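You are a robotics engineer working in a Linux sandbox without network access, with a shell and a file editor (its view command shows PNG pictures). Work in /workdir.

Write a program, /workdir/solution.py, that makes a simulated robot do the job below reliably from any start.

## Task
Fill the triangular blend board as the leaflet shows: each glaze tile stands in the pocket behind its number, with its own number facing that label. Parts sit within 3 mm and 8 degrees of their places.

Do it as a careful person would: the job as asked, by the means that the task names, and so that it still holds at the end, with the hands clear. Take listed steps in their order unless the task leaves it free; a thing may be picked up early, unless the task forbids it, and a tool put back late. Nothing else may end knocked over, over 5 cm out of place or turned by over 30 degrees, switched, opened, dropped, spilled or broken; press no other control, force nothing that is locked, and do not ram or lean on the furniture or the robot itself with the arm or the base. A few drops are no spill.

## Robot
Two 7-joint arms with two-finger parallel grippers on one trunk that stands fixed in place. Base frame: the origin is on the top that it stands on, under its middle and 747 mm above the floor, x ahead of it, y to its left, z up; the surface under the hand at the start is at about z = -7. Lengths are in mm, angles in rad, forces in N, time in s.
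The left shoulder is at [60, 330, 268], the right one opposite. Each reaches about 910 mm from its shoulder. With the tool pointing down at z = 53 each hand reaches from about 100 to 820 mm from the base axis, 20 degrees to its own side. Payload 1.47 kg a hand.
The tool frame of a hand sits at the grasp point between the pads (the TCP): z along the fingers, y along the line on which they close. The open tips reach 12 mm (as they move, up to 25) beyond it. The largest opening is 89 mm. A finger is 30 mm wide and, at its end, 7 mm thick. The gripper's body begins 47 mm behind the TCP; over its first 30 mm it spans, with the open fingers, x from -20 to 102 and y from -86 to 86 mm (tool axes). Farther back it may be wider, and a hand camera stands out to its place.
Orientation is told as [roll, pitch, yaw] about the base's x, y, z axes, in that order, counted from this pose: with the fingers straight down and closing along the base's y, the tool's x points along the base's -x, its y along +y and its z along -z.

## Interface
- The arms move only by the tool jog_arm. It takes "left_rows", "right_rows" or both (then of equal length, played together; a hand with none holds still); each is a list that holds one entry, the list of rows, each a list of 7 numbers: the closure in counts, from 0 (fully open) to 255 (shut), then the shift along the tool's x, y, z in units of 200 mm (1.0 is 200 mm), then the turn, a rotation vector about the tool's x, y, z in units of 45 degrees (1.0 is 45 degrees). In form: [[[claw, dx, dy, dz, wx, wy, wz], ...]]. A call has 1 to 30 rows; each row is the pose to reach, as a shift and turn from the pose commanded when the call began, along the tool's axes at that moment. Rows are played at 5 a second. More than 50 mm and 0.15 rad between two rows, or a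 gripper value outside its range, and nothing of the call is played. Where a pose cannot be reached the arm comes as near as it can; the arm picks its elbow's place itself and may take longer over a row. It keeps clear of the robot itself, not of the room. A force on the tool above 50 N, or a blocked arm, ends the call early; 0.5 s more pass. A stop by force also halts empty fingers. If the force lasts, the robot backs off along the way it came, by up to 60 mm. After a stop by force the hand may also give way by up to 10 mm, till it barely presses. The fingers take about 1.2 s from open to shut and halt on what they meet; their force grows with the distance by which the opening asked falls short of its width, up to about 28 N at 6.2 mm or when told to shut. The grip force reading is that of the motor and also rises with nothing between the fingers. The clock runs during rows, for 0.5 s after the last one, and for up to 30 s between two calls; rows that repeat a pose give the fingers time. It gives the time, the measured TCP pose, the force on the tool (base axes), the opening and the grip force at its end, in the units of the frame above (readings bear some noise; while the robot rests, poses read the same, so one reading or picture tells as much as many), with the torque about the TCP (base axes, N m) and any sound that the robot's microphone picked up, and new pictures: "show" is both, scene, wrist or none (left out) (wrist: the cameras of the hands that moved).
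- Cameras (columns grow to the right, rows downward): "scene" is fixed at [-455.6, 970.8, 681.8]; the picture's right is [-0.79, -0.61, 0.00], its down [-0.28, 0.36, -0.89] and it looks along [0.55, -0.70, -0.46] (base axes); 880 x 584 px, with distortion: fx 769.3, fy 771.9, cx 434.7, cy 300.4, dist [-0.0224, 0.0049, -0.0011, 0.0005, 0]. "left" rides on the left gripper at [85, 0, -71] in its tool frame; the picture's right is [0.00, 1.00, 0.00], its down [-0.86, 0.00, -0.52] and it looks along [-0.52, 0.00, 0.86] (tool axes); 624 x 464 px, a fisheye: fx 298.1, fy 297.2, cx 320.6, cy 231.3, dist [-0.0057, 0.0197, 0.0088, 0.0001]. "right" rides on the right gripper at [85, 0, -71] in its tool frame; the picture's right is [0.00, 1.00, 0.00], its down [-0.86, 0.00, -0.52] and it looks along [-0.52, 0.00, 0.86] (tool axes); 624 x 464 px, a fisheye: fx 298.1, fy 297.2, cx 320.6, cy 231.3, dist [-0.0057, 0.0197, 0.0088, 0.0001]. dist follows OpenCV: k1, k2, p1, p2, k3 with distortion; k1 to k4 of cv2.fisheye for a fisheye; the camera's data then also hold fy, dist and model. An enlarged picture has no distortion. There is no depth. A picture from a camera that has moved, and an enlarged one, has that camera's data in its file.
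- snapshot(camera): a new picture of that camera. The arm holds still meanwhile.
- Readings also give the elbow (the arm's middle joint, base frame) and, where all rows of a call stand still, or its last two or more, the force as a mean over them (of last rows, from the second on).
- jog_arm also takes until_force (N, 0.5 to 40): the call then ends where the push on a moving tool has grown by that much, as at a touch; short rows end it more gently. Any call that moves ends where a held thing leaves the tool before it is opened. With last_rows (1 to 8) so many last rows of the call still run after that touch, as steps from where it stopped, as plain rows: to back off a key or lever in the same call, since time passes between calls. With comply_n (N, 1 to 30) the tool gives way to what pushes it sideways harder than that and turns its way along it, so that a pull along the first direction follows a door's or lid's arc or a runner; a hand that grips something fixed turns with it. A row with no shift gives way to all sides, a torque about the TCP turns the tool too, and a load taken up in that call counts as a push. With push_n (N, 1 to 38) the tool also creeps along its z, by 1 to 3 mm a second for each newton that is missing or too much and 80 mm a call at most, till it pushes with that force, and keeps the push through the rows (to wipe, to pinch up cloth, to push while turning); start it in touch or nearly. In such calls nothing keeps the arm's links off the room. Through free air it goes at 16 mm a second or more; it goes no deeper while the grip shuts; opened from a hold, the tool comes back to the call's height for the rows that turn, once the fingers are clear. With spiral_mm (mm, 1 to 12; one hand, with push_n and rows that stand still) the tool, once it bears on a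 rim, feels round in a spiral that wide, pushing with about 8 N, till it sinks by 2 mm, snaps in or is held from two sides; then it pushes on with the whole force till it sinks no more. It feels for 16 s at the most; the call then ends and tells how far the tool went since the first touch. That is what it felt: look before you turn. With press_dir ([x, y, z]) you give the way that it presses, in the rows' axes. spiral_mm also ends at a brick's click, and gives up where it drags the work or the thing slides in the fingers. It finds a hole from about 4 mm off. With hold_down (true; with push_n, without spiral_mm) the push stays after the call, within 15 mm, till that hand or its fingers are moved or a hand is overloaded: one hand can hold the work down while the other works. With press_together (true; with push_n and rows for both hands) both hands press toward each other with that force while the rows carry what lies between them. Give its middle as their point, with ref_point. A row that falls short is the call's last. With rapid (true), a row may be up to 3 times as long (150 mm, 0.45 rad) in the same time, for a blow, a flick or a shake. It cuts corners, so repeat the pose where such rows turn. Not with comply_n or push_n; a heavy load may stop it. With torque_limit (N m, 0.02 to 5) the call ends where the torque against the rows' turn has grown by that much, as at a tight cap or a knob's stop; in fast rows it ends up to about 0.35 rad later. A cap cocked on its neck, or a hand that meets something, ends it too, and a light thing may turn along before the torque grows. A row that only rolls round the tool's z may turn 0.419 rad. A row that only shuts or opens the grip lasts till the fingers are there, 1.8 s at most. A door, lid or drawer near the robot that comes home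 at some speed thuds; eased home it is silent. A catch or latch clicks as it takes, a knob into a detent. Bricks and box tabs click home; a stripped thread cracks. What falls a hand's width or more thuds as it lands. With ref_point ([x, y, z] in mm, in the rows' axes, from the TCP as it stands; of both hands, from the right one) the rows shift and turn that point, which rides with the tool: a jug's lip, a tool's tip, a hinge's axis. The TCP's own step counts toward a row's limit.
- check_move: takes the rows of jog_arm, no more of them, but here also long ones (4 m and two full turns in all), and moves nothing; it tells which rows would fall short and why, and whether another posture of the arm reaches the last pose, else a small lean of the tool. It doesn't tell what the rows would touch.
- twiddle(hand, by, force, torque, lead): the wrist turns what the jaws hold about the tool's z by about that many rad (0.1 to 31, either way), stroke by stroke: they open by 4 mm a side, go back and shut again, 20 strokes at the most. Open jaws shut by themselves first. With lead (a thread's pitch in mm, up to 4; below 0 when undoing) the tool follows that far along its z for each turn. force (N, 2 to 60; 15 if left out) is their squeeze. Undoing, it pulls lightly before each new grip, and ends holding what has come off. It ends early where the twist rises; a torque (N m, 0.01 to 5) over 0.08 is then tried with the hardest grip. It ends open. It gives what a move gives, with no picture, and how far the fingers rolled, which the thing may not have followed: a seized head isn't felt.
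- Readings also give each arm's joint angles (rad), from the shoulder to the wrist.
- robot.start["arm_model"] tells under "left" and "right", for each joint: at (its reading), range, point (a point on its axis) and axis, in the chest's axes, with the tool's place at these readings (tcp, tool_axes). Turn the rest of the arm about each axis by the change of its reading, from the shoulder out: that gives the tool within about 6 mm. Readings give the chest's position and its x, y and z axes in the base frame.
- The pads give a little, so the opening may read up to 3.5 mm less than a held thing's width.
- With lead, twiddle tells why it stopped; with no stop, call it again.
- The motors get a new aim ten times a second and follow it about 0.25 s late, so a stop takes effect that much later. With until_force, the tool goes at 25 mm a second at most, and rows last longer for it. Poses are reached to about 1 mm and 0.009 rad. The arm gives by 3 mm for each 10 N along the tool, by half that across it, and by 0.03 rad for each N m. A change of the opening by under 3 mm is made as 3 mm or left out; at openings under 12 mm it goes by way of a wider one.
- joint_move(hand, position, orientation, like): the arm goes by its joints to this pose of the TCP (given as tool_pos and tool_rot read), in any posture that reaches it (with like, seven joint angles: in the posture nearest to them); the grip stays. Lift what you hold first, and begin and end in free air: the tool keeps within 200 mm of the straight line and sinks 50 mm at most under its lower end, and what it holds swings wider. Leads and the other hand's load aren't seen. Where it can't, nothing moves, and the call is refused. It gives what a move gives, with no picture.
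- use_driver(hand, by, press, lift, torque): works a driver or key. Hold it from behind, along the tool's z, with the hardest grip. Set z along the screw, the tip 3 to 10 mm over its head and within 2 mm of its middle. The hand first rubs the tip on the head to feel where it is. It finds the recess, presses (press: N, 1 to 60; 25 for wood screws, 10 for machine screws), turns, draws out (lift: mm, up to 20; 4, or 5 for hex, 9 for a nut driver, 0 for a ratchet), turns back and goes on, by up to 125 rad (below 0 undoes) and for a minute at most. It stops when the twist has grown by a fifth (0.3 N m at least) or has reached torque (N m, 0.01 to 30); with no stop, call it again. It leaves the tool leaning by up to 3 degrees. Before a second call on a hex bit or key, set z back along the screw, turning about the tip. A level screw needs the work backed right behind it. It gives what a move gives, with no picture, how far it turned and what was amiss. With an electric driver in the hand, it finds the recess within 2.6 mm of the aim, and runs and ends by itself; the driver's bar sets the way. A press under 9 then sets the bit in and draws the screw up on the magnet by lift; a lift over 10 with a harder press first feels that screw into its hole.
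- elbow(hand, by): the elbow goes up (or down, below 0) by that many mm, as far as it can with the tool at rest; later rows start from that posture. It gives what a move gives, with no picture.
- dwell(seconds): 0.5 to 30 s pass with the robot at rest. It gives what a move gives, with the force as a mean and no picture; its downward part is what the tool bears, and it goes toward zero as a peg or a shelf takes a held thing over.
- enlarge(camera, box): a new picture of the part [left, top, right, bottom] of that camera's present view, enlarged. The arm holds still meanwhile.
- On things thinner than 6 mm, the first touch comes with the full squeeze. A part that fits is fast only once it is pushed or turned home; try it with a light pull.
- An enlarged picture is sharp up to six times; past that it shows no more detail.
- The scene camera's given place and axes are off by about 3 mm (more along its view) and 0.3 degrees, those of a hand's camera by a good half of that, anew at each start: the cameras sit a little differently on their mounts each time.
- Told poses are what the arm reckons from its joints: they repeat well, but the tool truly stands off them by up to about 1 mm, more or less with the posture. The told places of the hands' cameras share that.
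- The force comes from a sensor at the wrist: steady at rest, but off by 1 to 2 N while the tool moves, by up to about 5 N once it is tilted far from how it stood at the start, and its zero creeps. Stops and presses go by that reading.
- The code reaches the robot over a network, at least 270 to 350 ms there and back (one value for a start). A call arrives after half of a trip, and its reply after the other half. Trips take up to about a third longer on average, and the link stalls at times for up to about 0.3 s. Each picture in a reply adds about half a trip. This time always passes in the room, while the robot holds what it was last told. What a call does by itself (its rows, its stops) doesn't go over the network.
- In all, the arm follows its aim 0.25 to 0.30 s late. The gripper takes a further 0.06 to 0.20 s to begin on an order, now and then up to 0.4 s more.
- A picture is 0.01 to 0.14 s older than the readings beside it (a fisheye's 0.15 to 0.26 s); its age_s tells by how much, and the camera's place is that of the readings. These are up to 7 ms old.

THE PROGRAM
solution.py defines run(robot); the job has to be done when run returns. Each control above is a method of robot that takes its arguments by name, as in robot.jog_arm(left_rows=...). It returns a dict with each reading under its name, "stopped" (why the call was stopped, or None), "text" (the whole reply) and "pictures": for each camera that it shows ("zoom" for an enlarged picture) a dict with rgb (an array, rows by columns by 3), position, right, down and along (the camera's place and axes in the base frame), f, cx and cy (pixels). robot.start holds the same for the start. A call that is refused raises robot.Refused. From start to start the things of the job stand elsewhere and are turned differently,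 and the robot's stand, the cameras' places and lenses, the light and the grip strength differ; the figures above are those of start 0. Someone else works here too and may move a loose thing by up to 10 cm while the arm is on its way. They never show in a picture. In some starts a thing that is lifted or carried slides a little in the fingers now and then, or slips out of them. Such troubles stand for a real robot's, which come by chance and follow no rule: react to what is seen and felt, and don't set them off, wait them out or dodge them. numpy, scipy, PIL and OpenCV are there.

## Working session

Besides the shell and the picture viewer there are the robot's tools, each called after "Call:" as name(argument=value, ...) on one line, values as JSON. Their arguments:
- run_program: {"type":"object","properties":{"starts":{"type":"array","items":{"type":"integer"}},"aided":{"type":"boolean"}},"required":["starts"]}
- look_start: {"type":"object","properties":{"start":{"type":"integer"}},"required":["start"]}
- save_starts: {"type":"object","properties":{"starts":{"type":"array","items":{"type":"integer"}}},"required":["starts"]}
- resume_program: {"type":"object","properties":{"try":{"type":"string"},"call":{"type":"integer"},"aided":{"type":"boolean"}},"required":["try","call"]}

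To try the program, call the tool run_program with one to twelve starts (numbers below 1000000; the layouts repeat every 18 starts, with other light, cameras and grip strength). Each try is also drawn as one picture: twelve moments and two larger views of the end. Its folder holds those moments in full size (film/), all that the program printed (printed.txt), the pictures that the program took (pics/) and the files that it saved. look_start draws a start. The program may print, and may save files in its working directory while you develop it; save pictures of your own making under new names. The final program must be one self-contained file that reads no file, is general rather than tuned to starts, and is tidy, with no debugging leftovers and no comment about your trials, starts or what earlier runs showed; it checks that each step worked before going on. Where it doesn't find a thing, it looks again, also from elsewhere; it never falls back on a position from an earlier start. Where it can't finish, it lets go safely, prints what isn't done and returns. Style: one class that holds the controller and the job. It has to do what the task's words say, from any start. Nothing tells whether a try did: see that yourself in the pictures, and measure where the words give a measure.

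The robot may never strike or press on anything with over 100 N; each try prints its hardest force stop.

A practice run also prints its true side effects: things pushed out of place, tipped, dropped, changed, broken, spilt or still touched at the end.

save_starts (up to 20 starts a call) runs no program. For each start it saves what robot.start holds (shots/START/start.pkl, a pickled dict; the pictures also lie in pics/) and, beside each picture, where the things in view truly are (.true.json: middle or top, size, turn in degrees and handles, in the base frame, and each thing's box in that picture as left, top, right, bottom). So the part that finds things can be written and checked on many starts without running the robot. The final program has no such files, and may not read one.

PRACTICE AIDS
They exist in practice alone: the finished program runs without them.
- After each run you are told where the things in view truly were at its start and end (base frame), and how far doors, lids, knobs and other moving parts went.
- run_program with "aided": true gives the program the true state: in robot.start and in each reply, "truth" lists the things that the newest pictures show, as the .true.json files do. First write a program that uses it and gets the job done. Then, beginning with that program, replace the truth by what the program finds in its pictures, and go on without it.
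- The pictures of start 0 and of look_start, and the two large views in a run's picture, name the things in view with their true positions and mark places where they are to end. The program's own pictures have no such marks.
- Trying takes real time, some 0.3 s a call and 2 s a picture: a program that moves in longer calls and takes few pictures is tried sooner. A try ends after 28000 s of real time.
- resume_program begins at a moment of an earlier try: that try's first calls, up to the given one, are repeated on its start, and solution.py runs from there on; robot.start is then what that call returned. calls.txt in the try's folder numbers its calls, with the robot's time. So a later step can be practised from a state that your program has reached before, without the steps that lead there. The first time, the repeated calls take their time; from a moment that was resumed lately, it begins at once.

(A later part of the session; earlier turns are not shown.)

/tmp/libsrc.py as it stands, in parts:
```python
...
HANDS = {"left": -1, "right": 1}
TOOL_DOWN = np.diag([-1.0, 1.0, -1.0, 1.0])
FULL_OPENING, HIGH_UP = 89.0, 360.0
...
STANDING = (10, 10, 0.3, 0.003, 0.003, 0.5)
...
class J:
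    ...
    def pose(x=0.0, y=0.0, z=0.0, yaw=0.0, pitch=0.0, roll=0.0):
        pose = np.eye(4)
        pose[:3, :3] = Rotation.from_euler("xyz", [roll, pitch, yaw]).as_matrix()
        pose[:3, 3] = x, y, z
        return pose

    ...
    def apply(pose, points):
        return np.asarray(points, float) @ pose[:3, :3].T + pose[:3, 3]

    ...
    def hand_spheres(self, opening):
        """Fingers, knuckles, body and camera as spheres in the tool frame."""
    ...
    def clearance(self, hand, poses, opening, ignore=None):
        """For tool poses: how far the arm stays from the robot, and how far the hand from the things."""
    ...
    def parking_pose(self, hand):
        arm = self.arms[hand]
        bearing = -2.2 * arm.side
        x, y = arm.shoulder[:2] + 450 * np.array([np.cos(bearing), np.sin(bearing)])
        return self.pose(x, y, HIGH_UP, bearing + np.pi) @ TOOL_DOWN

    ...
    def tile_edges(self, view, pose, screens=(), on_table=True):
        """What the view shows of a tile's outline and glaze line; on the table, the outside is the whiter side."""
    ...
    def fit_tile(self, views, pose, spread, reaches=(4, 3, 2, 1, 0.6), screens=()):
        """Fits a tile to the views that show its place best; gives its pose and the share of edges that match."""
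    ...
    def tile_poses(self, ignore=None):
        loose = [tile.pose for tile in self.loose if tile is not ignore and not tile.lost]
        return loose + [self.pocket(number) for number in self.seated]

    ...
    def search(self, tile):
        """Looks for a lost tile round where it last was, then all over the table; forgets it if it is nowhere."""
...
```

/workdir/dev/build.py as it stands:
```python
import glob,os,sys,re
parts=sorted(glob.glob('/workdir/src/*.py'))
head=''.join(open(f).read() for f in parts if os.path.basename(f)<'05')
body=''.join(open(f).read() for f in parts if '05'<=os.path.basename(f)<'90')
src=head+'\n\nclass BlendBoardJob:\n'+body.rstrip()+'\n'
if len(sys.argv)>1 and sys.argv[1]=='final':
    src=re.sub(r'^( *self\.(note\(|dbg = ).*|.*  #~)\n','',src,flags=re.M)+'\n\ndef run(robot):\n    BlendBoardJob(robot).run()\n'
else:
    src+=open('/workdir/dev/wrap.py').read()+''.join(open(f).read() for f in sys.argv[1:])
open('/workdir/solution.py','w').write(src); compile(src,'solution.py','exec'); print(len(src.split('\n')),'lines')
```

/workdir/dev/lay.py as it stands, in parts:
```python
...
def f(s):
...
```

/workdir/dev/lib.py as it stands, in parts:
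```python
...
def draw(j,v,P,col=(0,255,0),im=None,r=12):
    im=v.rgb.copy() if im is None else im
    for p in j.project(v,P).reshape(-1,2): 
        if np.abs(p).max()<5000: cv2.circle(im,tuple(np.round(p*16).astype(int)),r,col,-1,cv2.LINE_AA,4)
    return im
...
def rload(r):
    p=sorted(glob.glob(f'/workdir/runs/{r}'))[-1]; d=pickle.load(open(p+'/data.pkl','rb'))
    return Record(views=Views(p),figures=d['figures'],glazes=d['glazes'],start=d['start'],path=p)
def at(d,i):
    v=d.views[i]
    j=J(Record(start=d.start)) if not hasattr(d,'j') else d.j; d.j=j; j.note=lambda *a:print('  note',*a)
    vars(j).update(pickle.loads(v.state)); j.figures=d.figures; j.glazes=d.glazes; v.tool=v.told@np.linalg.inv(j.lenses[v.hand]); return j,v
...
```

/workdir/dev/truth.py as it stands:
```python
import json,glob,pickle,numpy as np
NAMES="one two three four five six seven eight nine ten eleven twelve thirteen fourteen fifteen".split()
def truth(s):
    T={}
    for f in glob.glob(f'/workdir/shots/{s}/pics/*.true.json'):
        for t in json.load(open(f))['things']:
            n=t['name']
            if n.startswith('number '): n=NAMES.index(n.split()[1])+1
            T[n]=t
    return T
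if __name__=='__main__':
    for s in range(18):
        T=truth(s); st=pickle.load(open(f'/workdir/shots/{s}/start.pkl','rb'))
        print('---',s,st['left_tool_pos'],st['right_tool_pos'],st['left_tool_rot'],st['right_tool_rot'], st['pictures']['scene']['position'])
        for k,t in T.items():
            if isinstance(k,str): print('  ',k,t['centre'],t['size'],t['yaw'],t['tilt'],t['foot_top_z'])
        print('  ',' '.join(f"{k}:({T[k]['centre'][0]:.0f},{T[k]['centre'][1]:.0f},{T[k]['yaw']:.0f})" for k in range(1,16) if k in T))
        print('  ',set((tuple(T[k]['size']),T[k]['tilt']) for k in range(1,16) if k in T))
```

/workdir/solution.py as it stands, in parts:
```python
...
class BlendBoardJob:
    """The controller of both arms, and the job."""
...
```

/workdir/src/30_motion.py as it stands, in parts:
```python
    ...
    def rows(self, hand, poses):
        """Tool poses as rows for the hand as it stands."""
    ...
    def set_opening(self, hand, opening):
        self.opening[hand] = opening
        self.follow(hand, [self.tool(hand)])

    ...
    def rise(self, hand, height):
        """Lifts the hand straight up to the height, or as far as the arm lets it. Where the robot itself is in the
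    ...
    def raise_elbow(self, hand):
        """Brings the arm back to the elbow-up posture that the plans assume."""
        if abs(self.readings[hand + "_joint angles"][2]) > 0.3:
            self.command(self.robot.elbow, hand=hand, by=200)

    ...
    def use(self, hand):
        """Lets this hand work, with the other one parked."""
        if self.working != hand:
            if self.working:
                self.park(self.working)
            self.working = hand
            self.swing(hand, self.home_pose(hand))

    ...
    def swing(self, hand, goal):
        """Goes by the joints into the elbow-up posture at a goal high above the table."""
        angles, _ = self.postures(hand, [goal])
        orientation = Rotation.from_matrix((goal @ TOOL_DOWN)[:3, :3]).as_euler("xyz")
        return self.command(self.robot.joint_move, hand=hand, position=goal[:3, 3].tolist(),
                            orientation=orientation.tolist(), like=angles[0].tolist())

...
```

```bash
cd /workdir && grep -v "  view" runs/025_start7/log.txt | awk '/^\[285 /{p=1} /^\[320 /{exit} p' | sed 's/hand would fall short//; s/; it does with.*//; s/the arm would meet//' | cut -c1-190; echo; grep -v "  view" runs/025_start15/log.txt | awk '/^\[580 /{p=1} /^\[604 /{exit} p' | sed 's/hand would fall short//; s/; it does with.*//; s/the arm would meet//' | cut -c1-190; grep -v "  view" runs/025_start15/log.txt | awk '/^\[657 /{p=1} /^\[672 /{exit} p' | sed 's/hand would fall short//; s/; it does with.*//; s/the arm would meet//' | cut -c1-190;  grep "^\[14[0-3] " runs/025_start1/log.txt; grep "view" runs/025_start7/log.txt | grep "^\[2[78]"; grep "view" runs/025_start15/log.txt | grep "^\[5[67]"
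```

```text
[285 t596] stray [([156.0, 308.0, 13.0], 0.88)] TRUE [('t5', [155.0, 308.0, 13.0], 91)]
[285 t596] plan 5 None False left 6 1 -0.75 [164.6  336.67  14.97] -0.05 [425.83 265.81  15.47]
[286 t596] SHORT left : row 19, 20, 21, 22 (row 19:  the robot's body; short by 13.0 mm and 0.087 rad; no clear posture reaches the last pose from here)
[287 t596] SHORT left : row 22, 23, 24, 25 (row 22:  the robot's body; short by 25.0 mm and 0.0 rad; no clear posture reaches the last pose from here)
[288 t596] SHORT left : row 25, 26, 27, 28, 29, 30 (row 25:  the robot's body; short by 37.0 mm and 0.0 rad; no clear posture reaches the last pose from here)
[288 t596] detour left [169.63 346.54  77.96]
[292 t634] SHORT left : row 16 (row 16:  the robot's body; short by 32.0 mm and 0.017 rad; no clear posture reaches the last pose from here)
[293 t634] SHORT left : row 17 (row 17:  the robot's body; short by 34.0 mm and 0.0 rad; no clear posture reaches the last pose from here)
[294 t634] SHORT left : row 20 (row 20:  the robot's body; short by 36.0 mm and 0.0 rad; no clear posture reaches the last pose from here)
[294 t634] detour left [169.63 346.54  77.96]
[296 t637] SHORT left : row 9 (row 9:  the robot's body; short by 32.0 mm and 0.017 rad; no clear posture reaches the last pose from here)
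[297 t637] SHORT left : row 9 (row 9:  the robot's body; short by 34.0 mm and 0.0 rad; no clear posture reaches the last pose from here)
[298 t637] SHORT left : row 9 (row 9:  the robot's body; short by 36.0 mm and 0.0 rad; no clear posture reaches the last pose from here)
[298 t637] ROOM None [164.6  336.67  14.97]
[298 t637] plan 5 None False left 2 -1 -0.75 [164.6  336.67  14.97] -0.05 [150.    68.05  -1.53]
[299 t637] SHORT left : row 29, 30 (row 29:  the robot's body; short by 10.0 mm and 0.017 rad; no clear posture reaches the last pose from here)
[300 t637] SHORT left : row 27, 29, 30 (row 27:  the robot's body; short by 7.0 mm and 0.052 rad; no clear posture reaches the last pose from here)
[301 t637] SHORT left : row 27, 28, 29, 30 (row 27:  the robot's body; short by 51.0 mm and 0.0 rad; no clear posture reaches the last pose from here)
[301 t637] detour left [149.01 279.11  78.33]
[303 t644] SHORT left : row 29, 30 (row 29:  the robot's body; short by 14.0 mm and 0.0 rad; no clear posture reaches the last pose from here)
[304 t644] SHORT left : row 26, 27, 28, 29, 30 (row 26:  the robot's body; short by 6.0 mm and 0.035 rad; no clear posture reaches the last pose from here)
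[305 t644] SHORT left : row 27, 28, 29, 30 (row 27:  the robot's body; short by 59.0 mm and 0.0 rad; no clear posture reaches the last pose from here)
[305 t644] detour left [149.01 279.11  78.33]
[307 t648] SHORT left : row 4, 5, 6, 7, 8, 9 (row 4:  the robot's body; short by 25.0 mm and 0.0 rad; no clear posture reaches the last pose from here)
[308 t648] SHORT left : row 4, 5, 6, 7, 8, 9 (row 4:  the robot's body; short by 29.0 mm and 0.0 rad; no clear posture reaches the last pose from here)
[309 t648] SHORT left : row 4, 5, 6, 7, 8, 9 (row 4:  the robot's body; short by 11.0 mm and 0.0 rad; no clear posture reaches the last pose from here)
[309 t648] ROOM None [164.6  336.67  14.97]
[309 t648] plan 5 None False left 2 1 0.75 [164.6  336.67  14.97] -0.05 [450.   248.05  -1.53]
[310 t648] SHORT left : row 28, 29, 30 (row 28:  the robot's body; short by 7.0 mm and 0.035 rad; no clear posture reaches the last pose from here)
[311 t648] SHORT left : row 27, 29, 30 (row 27:  the robot's body; short by 6.0 mm and 0.035 rad; no clear posture reaches the last pose from here)
[312 t648] SHORT left : row 27, 28, 29, 30 (row 27:  the robot's body; short by 56.0 mm and 0.0 rad; no clear posture reaches the last pose from here)
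[312 t648] detour left [149.01 279.11  78.33]
[314 t656] SHORT left : row 12, 13, 14 (row 12:  the robot's body; short by 8.0 mm and 0.035 rad; no clear posture reaches the last pose from here)
[315 t656] SHORT left : row 11, 12, 13, 14, 15, 16 (row 11:  the robot's body; short by 8.0 mm and 0.035 rad; no clear posture reaches the last pose from here)
[316 t656] SHORT left : row 13, 14, 15, 16, 17, 18 (row 13:  the robot's body; short by 20.0 mm and 0.0 rad; no clear posture reaches the last pose from here)
[316 t656] detour left [149.01 279.11  78.33]
[318 t659] SHORT left : row 4, 5, 6, 7, 8, 9 (row 4:  the robot's body; short by 28.0 mm and 0.0 rad; no clear posture reaches the last pose from here)
[319 t659] SHORT left : row 4, 5, 6, 7, 8, 9 (row 4:  the robot's body; short by 31.0 mm and 0.0 rad; no clear posture reaches the last pose from here)

[580 t1071] stray [([144.0, -277.0, 14.0], 1.03), ([144.0, -277.0, 14.0], 1.03)] TRUE [('t14', [144.0, -276.0, 12.0], 91)]
[580 t1071] plan 14 None False right 0 -1 0.75 [ 157.09 -303.74   14.97] -0.03 [ 150.   -126.68   -2.31]
[581 t1071] SHORT right : row 17, 18, 19, 20 (row 17:  the robot's body; short by 10.0 mm and 0.105 rad; no clear posture reaches the last pose from here)
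[582 t1071] SHORT right : row 18, 19, 20, 21, 22, 23 (row 18:  the robot's body; short by 10.0 mm and 0.105 rad; no clear posture reaches the last pose from here)
[583 t1071] SHORT right : row 22, 23, 24, 25, 26, 27, 28 (row 22:  the robot's body; short by 6.0 mm and 0.0 rad; no clear posture reaches the last pose from here)
[583 t1071] detour right [ 135.03 -257.25   77.19]
[587 t1088] SHORT right : row 16 (row 16:  the robot's body; short by 32.0 mm and 0.0 rad; no clear posture reaches the last pose from here)
[588 t1088] SHORT right : row 15, 17 (row 15:  the robot's body; short by 9.0 mm and 0.0 rad; no clear posture reaches the last pose from here)
[589 t1088] SHORT right : row 15, 16, 17, 18, 19, 20 (row 15:  the robot's body; short by 12.0 mm and 0.0 rad; no clear posture reaches the last pose from here)
[589 t1088] detour right [ 135.03 -257.25   77.19]
[591 t1092] SHORT right : row 4, 7, 9 (row 4:  the robot's body; short by 8.0 mm and 0.0 rad; no clear posture reaches the last pose from here)
[592 t1092] SHORT right : row 4, 7, 9 (row 4:  the robot's body; short by 10.0 mm and 0.0 rad; no clear posture reaches the last pose from here)
[593 t1092] SHORT right : row 5, 6, 7, 8, 9 (row 5:  the robot's body; short by 34.0 mm and 0.0 rad; no clear posture reaches the last pose from here)
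[593 t1092] plan 14 None False right 0 1 -0.75 [ 157.09 -303.74   14.97] -0.03 [170.   -46.68  -2.31]
[594 t1092] SHORT right : row 30 (row 30:  the robot's body; short by 32.0 mm and 0.0 rad; no clear posture reaches the last pose from here)
[595 t1092] SHORT right : row 29, 30 (row 29:  the robot's body; short by 49.0 mm and 0.0 rad; no clear posture reaches the last pose from here)
[596 t1092] SHORT right : row 27, 28, 29, 30 (row 27:  the robot's body; short by 36.0 mm and 0.0 rad; no clear posture reaches the last pose from here)
[596 t1092] detour right [ 135.03 -257.25   77.19]
[598 t1098] SHORT right : row 30 (row 30:  the robot's body; short by 34.0 mm and 0.0 rad; no clear posture reaches the last pose from here)
[599 t1098] SHORT right : row 29, 30 (row 29:  the robot's body; short by 59.0 mm and 0.0 rad; no clear posture reaches the last pose from here)
[600 t1098] SHORT right : row 27, 28, 29, 30 (row 27:  the robot's body; short by 37.0 mm and 0.0 rad; no clear posture reaches the last pose from here)
[600 t1098] detour right [ 135.03 -257.25   77.19]
[602 t1103] SHORT right : row 4, 7, 9 (row 4:  the robot's body; short by 9.0 mm and 0.0 rad; no clear posture reaches the last pose from here)
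[603 t1103] SHORT right : row 4, 7, 9 (row 4:  the robot's body; short by 15.0 mm and 0.0 rad; no clear posture reaches the last pose from here)
[657 t1159] REFUSED joint_move it found no way there; nothing moved
[657 t1159] plan 14 None False right 7 -1 -0.6 [ 157.09 -303.74   14.97] -0.03 [125.65  35.79  14.43]
[662 t1172] SHORT right : row 22, 23 (row 22:  the robot's body; short by 5.0 mm and 0.0 rad; no clear posture reaches the last pose from here
[663 t1172] SHORT right : row 25 (row 25:  the robot's body; short by 33.0 mm and 0.0 rad; no clear posture reaches the last pose from here
[664 t1172] SHORT right : row 27 (row 27:  the robot's body; short by 32.0 mm and 0.0 rad; no clear posture reaches the last pose from here
[664 t1172] detour right [ 147.06 -272.81   74.13]
[666 t1174] SHORT right : row 22, 23 (row 22:  the robot's body; short by 5.0 mm and 0.0 rad; no clear posture reaches the last pose from here
[667 t1174] SHORT right : row 25 (row 25:  the robot's body; short by 33.0 mm and 0.0 rad; no clear posture reaches the last pose from here
[668 t1174] SHORT right : row 27 (row 27:  the robot's body; short by 32.0 mm and 0.0 rad; no clear posture reaches the last pose from here
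[668 t1174] detour right [ 147.06 -272.81   74.13]
[670 t1179] SHORT right : row 9, 10 (row 9:  the robot's body; short by 5.0 mm and 0.0 rad; no clear posture reaches the last pose from here
[671 t1179] SHORT right : row 10 (row 10:  the robot's body; short by 33.0 mm and 0.0 rad; no clear posture reaches the last pose from here
[143 t304]   view 32 inspect left
[143 t304] SEARCH [ 92.63 -49.92  -0.51]
[272 t568]   view 49 views_around left
[275 t574]   view 50 views_around left
[278 t578]   view 51 views_around left
[282 t590]   view 52 views_around left
[285 t596]   view 53 views_around left
[567 t1045]   view 102 views_around right
[570 t1051]   view 103 views_around right
[573 t1055]   view 104 views_around right
[577 t1066]   view 105 views_around right
```

```bash
cd /workdir && cat > dev/x_foot.py <<'EOF'


def run(robot):
    import re
    j = BlendBoardJob(robot); j.note = lambda *a: None; j.table = -8; hand = 'left'
    for h in HANDS: j.rise(h, HIGH_UP)
    j.swing('right', j.parking_pose('right')); j.use(hand); S = j.arms[hand].shoulder
    j.board = j.pose(2000, 0, 20); out = open('foot.txt', 'w')
    for bearing in (-0.7, 0.0, 0.7, 1.4):
        for turn, sign in ((0, 1), (0.8, 1), (1.3, 1), (1.85, -1), (2.3, -1), (3.14, -1), (-2.3, -1)):
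            def P(r, z, lean): return j.pose(S[0] + r * np.cos(bearing), S[1] + r * np.sin(bearing), z, bearing + turn, lean) @ TOOL_DOWN
            j.rise(hand, 250)
            if not j.swing(hand, P(230, 150, 0)): print('no swing', bearing, turn, file=out); continue
            j.raise_elbow(hand)
            for opening in (30, 70):
                j.set_opening(hand, opening); j.set_opening(hand, opening)
                for lean, z in itertools.product((0.6 * sign, 0.9 * sign), (14, 45, 75, 110, 150)):
                    radii = np.arange(190, 55, -5)
                    path = [P(230, 130, lean / 2), P(220, 100, lean), P(200, z, lean)] + [P(r, z, lean) for r in radii]
                    text = robot.check_move(**j.rows(hand, path))['text']
                    m = re.search(r'short: row (\d+).*?\(row \d+: ([^;]*);', text)
                    k = int(m.group(1)) - 4 if m else 26
                    print(bearing, turn, opening, lean, z, radii[max(k, 0)], m and m.group(2), file=out)
    out.close()
EOF
python3 dev/build.py dev/x_foot.py; cd dev; python3 - <<'EOF'
from lib import *
d=rload('025_start1'); j,v=at(d,32); t=[t for t in j.loose if np.hypot(*(t.pose[:2,3]-(93,-50)))<10][0]
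e=j.tile_edges(v,t.pose,j.tile_poses(t)); print(len(e), len(j.tile_edges(v,t.pose)), j.fit_tile([v],t.pose,STANDING,screens=j.tile_poses(t)), v.pose[:3,3])
a=draw(j,v,j.apply(t.pose,e[:,:3]),r=30)
b=rload('025_start7').views[51].rgb; c=rload('025_start15').views[103].rgb
cv2.imwrite('/tmp/m.png',np.hstack([a,b,c])[...,::-1])
EOF
```

```text
1689 lines
62 62 (array([[ -0.7 ,   0.71,  -0.  ,  93.26],
       [ -0.71,  -0.7 ,   0.  , -49.34],
       [ -0.  ,   0.  ,   1.  ,  -0.52],
       [  0.  ,   0.  ,   0.  ,   1.  ]]), np.float64(0.532258064516129)) [ 56.82  60.78 189.87]
```

Call:
run_program(starts=[7], aided=true)

```text
start 7: the program ran to its end; ended at 532 s after 760 calls; force stops 0; side effects: none; picture: runs/026_start7/film.png
truly, at the start (base frame, mm): number one tile middle [389.0, 332.0, 28.0], turned -111.0 degrees; number two tile middle [266.0, -277.0, 28.0], turned 178.0 degrees; number three tile middle [510.0, 268.0, 28.0], turned -83.0 degrees; number four tile middle [104.0, -73.0, 28.0], turned -78.0 degrees; number five tile middle [203.0, 375.0, 28.0], turned -90.0 degrees; number six tile middle [385.0, -108.0, 28.0], turned -93.0 degrees; number seven tile middle [270.0, 360.0, 28.0], turned -62.0 degrees; number eight tile middle [481.0, 355.0, 28.0], turned -94.0 degrees; number nine tile middle [343.0, 387.0, 27.0], turned -30.0 degrees; number ten tile middle [314.0, -218.0, 27.0], turned -100.0 degrees; number eleven tile middle [404.0, -195.0, 28.0], turned -71.0 degrees; number twelve tile middle [174.0, 498.0, 28.0], turned -97.0 degrees; number thirteen tile middle [269.0, 468.0, 28.0], turned -108.0 degrees; number fourteen tile middle [115.0, -152.0, 28.0], turned -79.0 degrees; number fifteen tile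 middle [309.0, -150.0, 28.0], turned -117.0 degrees; blend board middle [362.0, 88.0, 12.0], turned -96.0 degrees
truly, at the end (base frame, mm): number one tile middle [389.0, 332.0, 28.0], turned -111.0 degrees; number two tile middle [266.0, -277.0, 28.0], turned 178.0 degrees; number three tile middle [510.0, 268.0, 28.0], turned -83.0 degrees; number four tile middle [104.0, -73.0, 28.0], turned -78.0 degrees; number five tile middle [203.0, 375.0, 28.0], turned -90.0 degrees; number six tile middle [385.0, -108.0, 28.0], turned -93.0 degrees; number seven tile middle [270.0, 360.0, 28.0], turned -62.0 degrees; number eight tile middle [481.0, 355.0, 28.0], turned -94.0 degrees; number nine tile middle [343.0, 387.0, 27.0], turned -30.0 degrees; number ten tile middle [314.0, -218.0, 27.0], turned -100.0 degrees; number eleven tile middle [404.0, -195.0, 28.0], turned -71.0 degrees; number twelve tile middle [174.0, 498.0, 28.0], turned -97.0 degrees; number thirteen tile middle [269.0, 468.0, 28.0], turned -108.0 degrees; number fourteen tile middle [115.0, -152.0, 28.0], turned -79.0 degrees; number fifteen tile middle [309.0, -150.0, 28.0], turned -117.0 degrees
```

View /tmp/m.png

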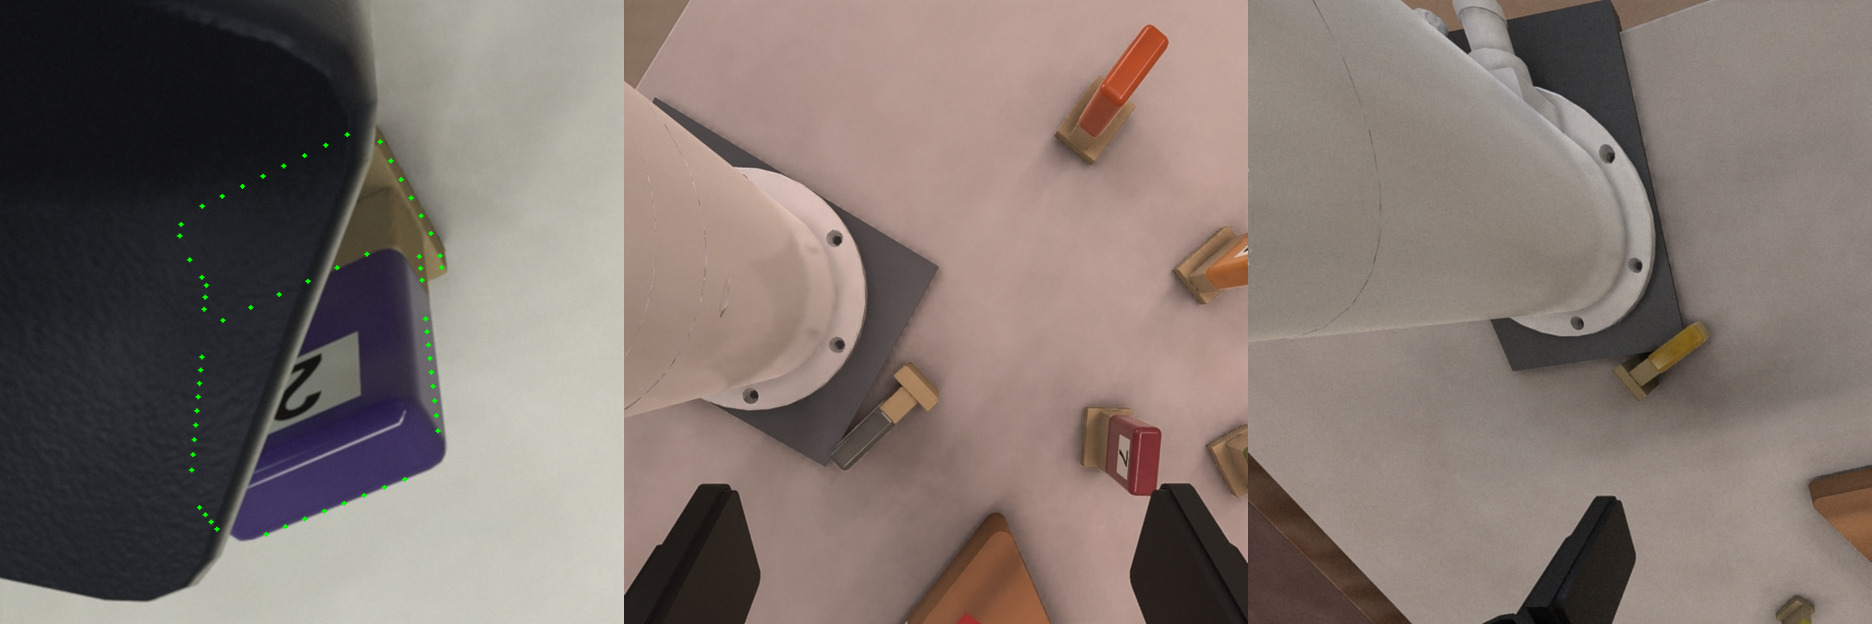

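```bash
cd /workdir && python3 - <<'EOF'
import collections
D=collections.OrderedDict()
for l in open('runs/026_start7/foot.txt'):
    p=l.split()
    if p[0]=='no': print(l.strip()); continue
    D.setdefault((p[1],p[0]),[]).append((p[5]+('' if 'body' in l else '*')).rjust(4)+(' |' if p[4]=='150' else ''))
print('turn bearing: open30 lean.6 | open30 lean.9 | open70 lean.6 | open70 lean.9   z=14,45,75,110,150')
for k in sorted(D,key=lambda k:(float(k[0]),float(k[1]))): print(' '.join(k).ljust(10),''.join(D[k]))
EOF
```

```text
turn bearing: open30 lean.6 | open30 lean.9 | open70 lean.6 | open70 lean.9   z=14,45,75,110,150
-2.3 -0.7   100 105 105 100  95 |  95 110 110 100  95 | 110 120 120 110 110 | 105 120 120 110 110 |
-2.3 0.0    100 110 110 105 100 |  95 115 115 105 100 | 110 125 125 115 115 | 105 125 125 115 115 |
-2.3 0.7     95 110 110 100 100 |  85 110 110 105 105 | 100 120 120 110 110 |  95 120 120 115 115 |
-2.3 1.4     85  95  95  95  95 |  75 100 100  95  95 |  90 105 105 105 105 |  85 105 105 105 105 |
0 -0.7      115 105 105 115 125 |  75 105 105 125 125 | 115 105 105 115 125 |  70  95  95 125 125 |
0 0.0       120 110 105 115 125 |  80 105 105 125 125 | 120 110 105 115 125 |  75  95  95 125 125 |
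0 0.7       120 110 105 115 125 |  75 105 105 125 100 | 120 110 105 115 125 |  75  95  95 125 100 |
0 1.4       130 110 105 115 125 |190*190*190*190*190* | 130 110 105 115 125 |190*190*190*190*190* |
0.8 -0.7    100 110 110 100 100 |  90 110 110 100  95 | 105 120 120 110 110 | 100 120 120 110 110 |
0.8 0.0     100 115 115 105 100 |  95 115 115 105 105 | 110 125 125 115 115 | 105 125 125 115 115 |
0.8 0.7     105 110 110 100 100 |  85 110 110 105 105 | 105 115 115 110 110 |  90 120 120 110 110 |
0.8 1.4     100 100 100  95 100 |  75 100 100 100 100 | 100 105 105 105 105 |  85 105 105 105 105 |
1.3 -0.7    125 125 115 115 110 | 120 120 105 105 100 | 135 135 125 120 115 | 125 125 125 115 115 |
1.3 0.0     125 125 115 115 115 | 115 115 110 105 100 | 130 130 130 120 120 | 125 130 130 120 120 |
1.3 0.7     115 115 110 110 110 | 100 110 110 100 100 | 120 125 125 115 115 | 115 125 125 120 120 |
1.3 1.4     115 115 105 105 115 | 110 110  95  95 100 | 125 120 115 110 115 | 115 115 115 110 110 |
1.85 -0.7   115 115 110 100 110 | 100 110 110 100  95 | 120 125 125 115 115 | 110 125 125 115 110 |
1.85 0.0    130 125 110 110 110 | 115 115 110 105 100 | 130 130 130 120 120 | 120 130 130 120 120 |
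1.85 0.7    125 125 120 115 110 | 120 120 105 105 100 | 135 130 125 120 115 | 125 125 125 120 120 |
1.85 1.4    120 120 115 115 110 | 110 110 105 105  95 | 130 125 120 120 115 | 115 115 115 110 110 |
2.3 -0.7     90 110 110 100  95 |  85 110 110 100 100 | 100 120 120 105 105 |  95 120 120 105 105 |
2.3 0.0     100 115 115 105 100 |  95 115 115 105 105 | 110 125 125 115 115 | 105 125 125 115 115 |
2.3 0.7     100 105 105 100 100 |  95 110 110 100 100 | 110 120 120 115 115 | 105 120 120 115 115 |
2.3 1.4      90  95  95  95  95 |  85 100  95  95  95 | 100 110 110 110 110 |  95 110 110 110 110 |
3.14 -0.7    80 100 100  90  90 |  75 105 105  90  90 |  75  95  95  80  80 |  70  95  95  80  80 |
3.14 0.0     85 105 105  95  95 |  80 105 105  95  95 |  75  95  95  80  80 |  70  95  95  85  85 |
3.14 0.7     80 100 100  95  95 |  75 105 105  95  95 |  75  95  95  80  80 |  70  95  95  85  85 |
3.14 1.4     70  90  95  90  90 |  65  95  95  90  90 |  70  85  85  80  80 |  65  85  85  80  80 |
```

```bash
cd /workdir/dev && cat > t_foot2.py <<'EOF'
from lay import *
import re
j,T=f(7); S=j.arms['left'].shoulder; D=[]
def add(b,t,o,le,z,r): D.append((j.pose(S[0]+(r+2.5)*np.cos(b),S[1]+(r+2.5)*np.sin(b),z,b+t,le)@TOOL_DOWN,o,b,t,le,z,r))
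for l in open('/workdir/runs/026_start7/foot.txt'):
    if 'body' in l: add(*map(float,l.split()[:6]))
for l in open('/workdir/runs/023_start11/foot.txt'):
    b,t,o,le,r=map(float,re.match(r'(\S+) (\S+) (\S+) (\S+) first bad r (\d+)',l).groups())
    if abs(le)>.5 and r<190 and 'body' in l: add(b,t,o,le,14,r)
M=np.array([j.clearance('left',d[0][None],d[1])[0][0] for d in D]); print('present model margins at boundary', np.percentile(M[M>-100],[0,5,25,50,75,95,100]),(M==-100).sum(),len(M))
if len(sys.argv)>1:
  D=[d for d in D if not(d[3]==0 and (d[5]>100 or d[4]==.6))]
  H=[j.hand_spheres(d[1]) for d in D]; C=np.array([j.apply(d[0],h[:,:3]) for d,h in zip(D,H)])-S; Rr=H[0][:,3]
  def res(x):
    return np.minimum((np.linalg.norm(C-(x[0],0,x[1]),axis=2)-Rr).min(1)-x[2],(np.linalg.norm((C-(x[4],0,0))[...,:2],axis=2)-Rr).min(1)-x[3])
  r=least_squares(res,[10,-210,80,60,0],loss='soft_l1',f_scale=3); print('spheres',r.x,r.fun.std(),np.percentile(r.fun,[0,5,95,100]))
  def pts(a,b,c): return np.array([j.apply(d[0],[(0,s*(a+b*d[1]),c) for s in(-1,1)]) for d in D])-S
  def res(x):
    P=pts(x[0],.5,x[1]); Q=pts(x[5],1/6,-55)
    return np.min([np.linalg.norm(P-(x[2],0,x[3]),axis=2).min(1)-x[4],np.linalg.norm(Q-(x[2],0,x[3]),axis=2).min(1)-x[6],np.linalg.norm(P[...,:2],axis=2).min(1)-x[7]],axis=0)
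  r=least_squares(res,[5,10,10,-210,95,52,95,85],loss='soft_l1',f_scale=3); print('points',r.x,r.fun.std(),np.percentile(r.fun,[0,5,95,100]))
EOF
python3 t_foot2.py fit
```

```text
present model margins at boundary [-16.51  -4.9    5.72  11.08  16.92  25.88  28.11] 187 634
spheres [  16.59 -204.78   68.87   62.05    4.23] 5.078292741070364 [-19.54 -10.26   7.12  11.54]
points [   0.      3.4    15.05 -203.19   88.87   42.11   90.04   84.58] 5.540495920562518 [-21.25  -9.09   9.08  18.  ]
```

```bash
cd /workdir && ls -la . src dev && wc -l src/* && cat dev/build.py && cat src/00_head* src/01_robot_const* src/02_thing_const* src/09_init*
```

```text
.:
total 136
drwxr-xr-x  8 agent agent   4096 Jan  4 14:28 .
drwxr-xr-x 22 root  root    4096 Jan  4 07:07 ..
drwxr-xr-x  2 agent agent   4096 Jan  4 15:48 dev
drwxr-xr-x  2 agent agent   4096 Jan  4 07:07 pics
drwxr-xr-x 96 agent agent   4096 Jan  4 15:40 runs
drwxr-xr-x 20 agent agent   4096 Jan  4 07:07 shots
-rw-r--r--  1 agent agent 102480 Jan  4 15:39 solution.py
drwxr-xr-x  2 agent agent   4096 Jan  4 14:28 src
drwxr-xr-x  3 agent agent   4096 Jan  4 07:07 start0

dev:
total 2680
drwxr-xr-x 2 agent agent    4096 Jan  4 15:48 .
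drwxr-xr-x 8 agent agent    4096 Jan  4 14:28 ..
-rw-r--r-- 1 agent agent    2276 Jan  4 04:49 armov.py
-rw-r--r-- 1 agent agent    1542 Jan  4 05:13 base.py
-rw-r--r-- 1 agent agent     663 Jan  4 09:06 build.py
-rw-r--r-- 1 agent agent    1574 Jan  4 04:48 cam.py
-rw-r--r-- 1 agent agent    1224 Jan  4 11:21 cases.py
-rw-r--r-- 1 agent agent    1315 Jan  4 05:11 data.py
-rwxr-xr-x 1 agent agent     403 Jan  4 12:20 ev.sh
-rw-r--r-- 1 agent agent    1490 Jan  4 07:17 exp1.py
-rw-r--r-- 1 agent agent    1337 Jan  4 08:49 exp2.py
-rw-r--r-- 1 agent agent    1898 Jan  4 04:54 feas.py
-rw-r--r-- 1 agent agent   92095 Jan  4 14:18 final_v1.py
-rw-r--r-- 1 agent agent    1446 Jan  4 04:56 gather1.py
-rw-r--r-- 1 agent agent    4111 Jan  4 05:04 gather2.py
-rw-r--r-- 1 agent agent     990 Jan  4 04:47 kin.py
-rw-r--r-- 1 agent agent    1330 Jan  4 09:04 lay.py
-rwxr-xr-x 1 agent agent     231 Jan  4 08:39 lg.sh
-rw-r--r-- 1 agent agent    2031 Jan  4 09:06 lib.py
-rw-r--r-- 1 agent agent 1200470 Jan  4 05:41 m1.png
-rw-r--r-- 1 agent agent 1208745 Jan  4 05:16 m2.png
-rw-r--r-- 1 agent agent    1304 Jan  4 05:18 mb2.py
-rw-r--r-- 1 agent agent    2025 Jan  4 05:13 mboard.py
-rw-r--r-- 1 agent agent     597 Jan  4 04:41 mont.py
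-rw-r--r-- 1 agent agent    3900 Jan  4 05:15 mtile.py
-rw-r--r-- 1 agent agent     277 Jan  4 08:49 res.py
-rw-r--r-- 1 agent agent     287 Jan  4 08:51 show.py
-rw-r--r-- 1 agent agent     327 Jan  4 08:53 sub.py
-rwxr-xr-x 1 agent agent     648 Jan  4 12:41 sum.sh
-rw-r--r-- 1 agent agent     558 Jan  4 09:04 t1.py
-rw-r--r-- 1 agent agent    1172 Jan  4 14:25 t_101.py
-rw-r--r-- 1 agent agent    1099 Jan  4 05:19 t_board.py
-rw-r--r-- 1 agent agent    2048 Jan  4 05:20 t_col.py
-rw-r--r-- 1 agent agent    1714 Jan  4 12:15 t_drop.py
-rw-r--r-- 1 agent agent    1351 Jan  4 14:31 t_edge.py
-rw-r--r-- 1 agent agent    1156 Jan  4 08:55 t_first.py
-rw-r--r-- 1 agent agent    1445 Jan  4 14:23 t_foot.py
-rw-r--r-- 1 agent agent    1644 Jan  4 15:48 t_foot2.py
-rw-r--r-- 1 agent agent    1042 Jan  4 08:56 t_hand.py
-rw-r--r-- 1 agent agent    1131 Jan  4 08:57 t_hand2.py
-rw-r--r-- 1 agent agent     694 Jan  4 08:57 t_hand3.py
-rw-r--r-- 1 agent agent     640 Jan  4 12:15 t_map.py
-rw-r--r-- 1 agent agent     481 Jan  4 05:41 t_mask.py
-rw-r--r-- 1 agent agent    2126 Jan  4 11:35 t_mc.py
-rw-r--r-- 1 agent agent    1767 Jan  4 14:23 t_mc2.py
-rw-r--r-- 1 agent agent     992 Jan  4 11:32 t_one.py
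-rw-r--r-- 1 agent agent    1558 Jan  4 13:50 t_plan.py
-rw-r--r-- 1 agent agent    2215 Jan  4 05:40 t_read.py
-rw-r--r-- 1 agent agent     982 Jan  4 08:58 t_stray.py
-rw-r--r-- 1 agent agent    1020 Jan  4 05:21 t_tiles.py
-rw-r--r-- 1 agent agent    1092 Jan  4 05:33 t_tiles2.py
-rw-r--r-- 1 agent agent     625 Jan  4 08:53 t_trk.py
-rw-r--r-- 1 agent agent     908 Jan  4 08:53 t_trk2.py
-rw-r--r-- 1 agent agent    1033 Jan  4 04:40 truth.py
-rw-r--r-- 1 agent agent    6378 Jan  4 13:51 wrap.py
-rw-r--r-- 1 agent agent    1470 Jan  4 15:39 x_foot.py
-rw-r--r-- 1 agent agent    1037 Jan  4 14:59 x_near.py
-rw-r--r-- 1 agent agent     915 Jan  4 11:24 x_settle.py

src:
total 132
drwxr-xr-x 2 agent agent  4096 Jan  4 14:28 .
drwxr-xr-x 8 agent agent  4096 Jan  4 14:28 ..
-rw-r--r-- 1 agent agent   618 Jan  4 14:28 00_head.py
-rw-r--r-- 1 agent agent  1272 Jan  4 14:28 01_robot_const.py
-rw-r--r-- 1 agent agent  2261 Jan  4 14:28 02_thing_const.py
-rw-r--r-- 1 agent agent  1086 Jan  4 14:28 09_init.py
-rw-r--r-- 1 agent agent  1293 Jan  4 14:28 10_geometry.py
-rw-r--r-- 1 agent agent  6583 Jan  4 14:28 20_arms.py
-rw-r--r-- 1 agent agent  9148 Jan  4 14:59 30_motion.py
-rw-r--r-- 1 agent agent  4624 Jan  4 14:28 40_camera.py
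-rw-r--r-- 1 agent agent 11741 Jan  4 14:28 50_tracking.py
-rw-r--r-- 1 agent agent  7172 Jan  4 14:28 55_board.py
-rw-r--r-- 1 agent agent  4394 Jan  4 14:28 58_reading.py
-rw-r--r-- 1 agent agent 11468 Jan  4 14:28 60_tiles.py
-rw-r--r-- 1 agent agent 11203 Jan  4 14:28 70_planning.py
-rw-r--r-- 1 agent agent 21746 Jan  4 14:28 80_job.py
   16 src/00_head.py
   19 src/01_robot_const.py
   39 src/02_thing_const.py
   18 src/09_init.py
   38 src/10_geometry.py
  110 src/20_arms.py
  169 src/30_motion.py
   83 src/40_camera.py
  179 src/50_tracking.py
  106 src/55_board.py
   67 src/58_reading.py
  171 src/60_tiles.py
  176 src/70_planning.py
  388 src/80_job.py
 1579 total
import glob,os,sys,re
parts=sorted(glob.glob('/workdir/src/*.py'))
head=''.join(open(f).read() for f in parts if os.path.basename(f)<'05')
body=''.join(open(f).read() for f in parts if '05'<=os.path.basename(f)<'90')
src=head+'\n\nclass BlendBoardJob:\n'+body.rstrip()+'\n'
if len(sys.argv)>1 and sys.argv[1]=='final':
    src=re.sub(r'^( *self\.(note\(|dbg = ).*|.*  #~)\n','',src,flags=re.M)+'\n\ndef run(robot):\n    BlendBoardJob(robot).run()\n'
else:
    src+=open('/workdir/dev/wrap.py').read()+''.join(open(f).read() for f in sys.argv[1:])
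open('/workdir/solution.py','w').write(src); compile(src,'solution.py','exec'); print(len(src.split('\n')),'lines')
"""Stands the fifteen glaze tiles in the pockets of the triangular blend board.

Lengths are in mm and poses are 4 x 4 matrices. Tile and board frames have x to the right of someone
who reads their numbers, y away from that reader and z up. Their measures are given for scale 1; the
true scale, the heights and all places are measured by the hand cameras.
"""
import itertools
from functools import partial
from types import SimpleNamespace as Record

import cv2
import numpy as np
from scipy import ndimage
from scipy.optimize import least_squares, linear_sum_assignment
from scipy.spatial.transform import Rotation

# The robot. LINKS and TRUNK are capsules (end, end, radius); LINKS are those of the right arm with all
# joints at zero, counted from its shoulder, and the left arm is its mirror image. ROBOT_FEET and
# BASE_PLATES are boxes (middle, half size).
HANDS = {"left": -1, "right": 1}
TOOL_DOWN = np.diag([-1.0, 1.0, -1.0, 1.0])
FULL_OPENING, HIGH_UP = 89.0, 360.0
LINKS = [
    (0, (0, 0, -250), (0, 0, -110), 48),
    (1, (0, 0, -110), (0, 0, 0), 48), (1, (0, 0, 0), (0, 45, 0), 48),
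    (2, (0, 85, 0), (0, 80, 85), 46), (2, (0, 80, 85), (0, 0, 125), 46), (2, (0, 0, 125), (0, 0, 200), 46),
    (3, (0, 0, 200), (52, 0, 293), 45),
    (4, (52, -85, 293), (-20, -80, 365), 44), (4, (-20, -80, 365), (-25, 0, 385), 42),
    (4, (-25, 0, 385), (-25, 0, 460), 42),
    (5, (-25, 0, 460), (-25, -55, 550), 30), (5, (-25, -55, 550), (-25, -65, 635), 35),
    (6, (-25, -30, 635), (-25, 0, 635), 40), (6, (-25, 0, 635), (-101, 0, 635), 40),
    (6, (-101, 0, 635), (-101, 0, 735), 40)]
TRUNK = [((0, 0, 0), (0, 0, 15), 58), ((45, 0, 78), (-75, 0, 78), 34), ((0, 0, 90), (-200, 0, 820), 22)]
ROBOT_FEET = [((60, 330, 140), (43, 43, 150)), ((60, -330, 140), (43, 43, 150)), ((-5, 0, 70), (65, 30, 40))]
BASE_PLATES = [((56, 330, -20), (85, 65, 20)), ((56, -330, -20), (85, 65, 20))]

# The board, counted from the middle of its top face at pocket 5. Rectangles are (left, near, right, far).
POCKETS = np.array([(58 * (i - row / 2), 102 - 51 * row, 0) for row in range(5) for i in range(row + 1)])
NUMBERS = range(1, len(POCKETS) + 1)
POCKET_RIM = (-16.65, -12.65, 16.65, 12.65)
NUMBER_FIELD = (-4.78, -28.05, 17.0, -14.9)
SWATCH_FIELD = (-17.0, -28.05, -4.78, -14.9)
BOARD_OUTLINE = np.array([(-180, -143.5), (180, -143.5), (180, -135), (25, 136.5), (-25, 136.5), (-180, -135)])
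BOARD_HEIGHT, POCKET_DEPTH, LABEL_THICKNESS = 28.5, 6.6, 0.55

# A tile, counted from the middle of its sole: foot, stem and glazed slab as (middle, half size, edge radius).
TILE_PARTS = [((0, 0, 4), (16, 12, 4), 0.4), ((0, 0, 17), (15, 5.5, 9), 0.4), ((0, 0, 40), (15.45, 6.15, 18), 3.0)]
TILE_CORNERS = np.array([np.add(middle, np.multiply(half, signs)) for middle, half, _ in TILE_PARTS
                         for signs in itertools.product((-1, 1), repeat=3)])
TILE_HEIGHT, TILE_NUMBER = 58.0, np.array([0, -6.45, 47])
GLAZE_LINE = (-15, -5.5, 15, 5.5), 22.4
SLAB_POINTS = np.array([(x, 0, z) for x in (-11, -4, 4, 11) for z in (29, 36, 43, 50)])
ON_FACE = 1.69
LEAFLET_LEAN = 0.47

# Ways to take a tile, the usual one first: the axis along which the fingers close, the height on the tile that they
# point at, how far short of that the tool point stays, the width there and the room added to it on the way in.
GRIPS = [(1, 44, 8, 12.3, 18), (0, 44, 8, 31, 18), (1, 44, 20, 12.3, 11), (0, 44, 20, 31, 11),
         (1, 32, 14, 12.3, 11), (0, 18, 16, 31, 11), (1, 0, 16, 24, 11), (2, 29, 8, 58, 12)]

# How far a fitted tile may be off its first guess, along and about its axes.
STANDING = (10, 10, 0.3, 0.003, 0.003, 0.5)
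IN_PLACE = (0.7, 0.7, 0.5, 0.01, 0.01, 0.02)
IN_FINGERS = (0.3, 1.5, 3, 0.002, 0.003, 0.002)
VIEW_SLACK = (1, 1, 1, 0.002, 0.002, 0.002)
ANY_WAY = (10, 10, 10, 0.3, 0.3, 0.3)

# Regions to look at: the middle and half size of the work area, points round a pocket, and six directions.
WHOLE_TABLE = (310, 0), (330, 700)
AROUND_POCKET = np.array([(50, 0, 7), (-50, 0, 7), (0, 40, 7), (0, -80, 7)])
STAR = np.vstack([np.eye(3), -np.eye(3)])

# How many looks and moves are spent on one tile before the others get their turn.
PATIENCE = 14
    """The controller of both arms, and the job."""

    def __init__(self, robot):
        self.robot, self.readings = robot, robot.start
        self.arms = {hand: self.build_arm(hand) for hand in HANDS}
        self.trunk = np.vstack([self.beads(*capsule) for capsule in TRUNK])
        self.parking_angles = {hand: self.postures(hand, [self.parking_pose(hand)])[0][0] for hand in HANDS}
        self.opening = {hand: FULL_OPENING for hand in HANDS}
        self.mounts = {hand: np.eye(4) for hand in HANDS}
        self.lenses = {hand: np.linalg.inv(self.tool(hand)) @ self.camera_pose(robot.start["pictures"][hand])
                       for hand in HANDS}
        self.first_views = {hand: self.as_view(hand, robot.start["pictures"][hand]) for hand in HANDS}
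        self.fine_ridges, self.coarse_ridges = self.tile_ridges(4), self.tile_ridges(12)
        self.working = None
        self.scale, self.table, self.board, self.leaflet = 1.0, 0.0, None, None
        self.figures, self.glazes = {}, {}
        self.loose, self.seated, self.mirages, self.held = [], set(), [], None
```

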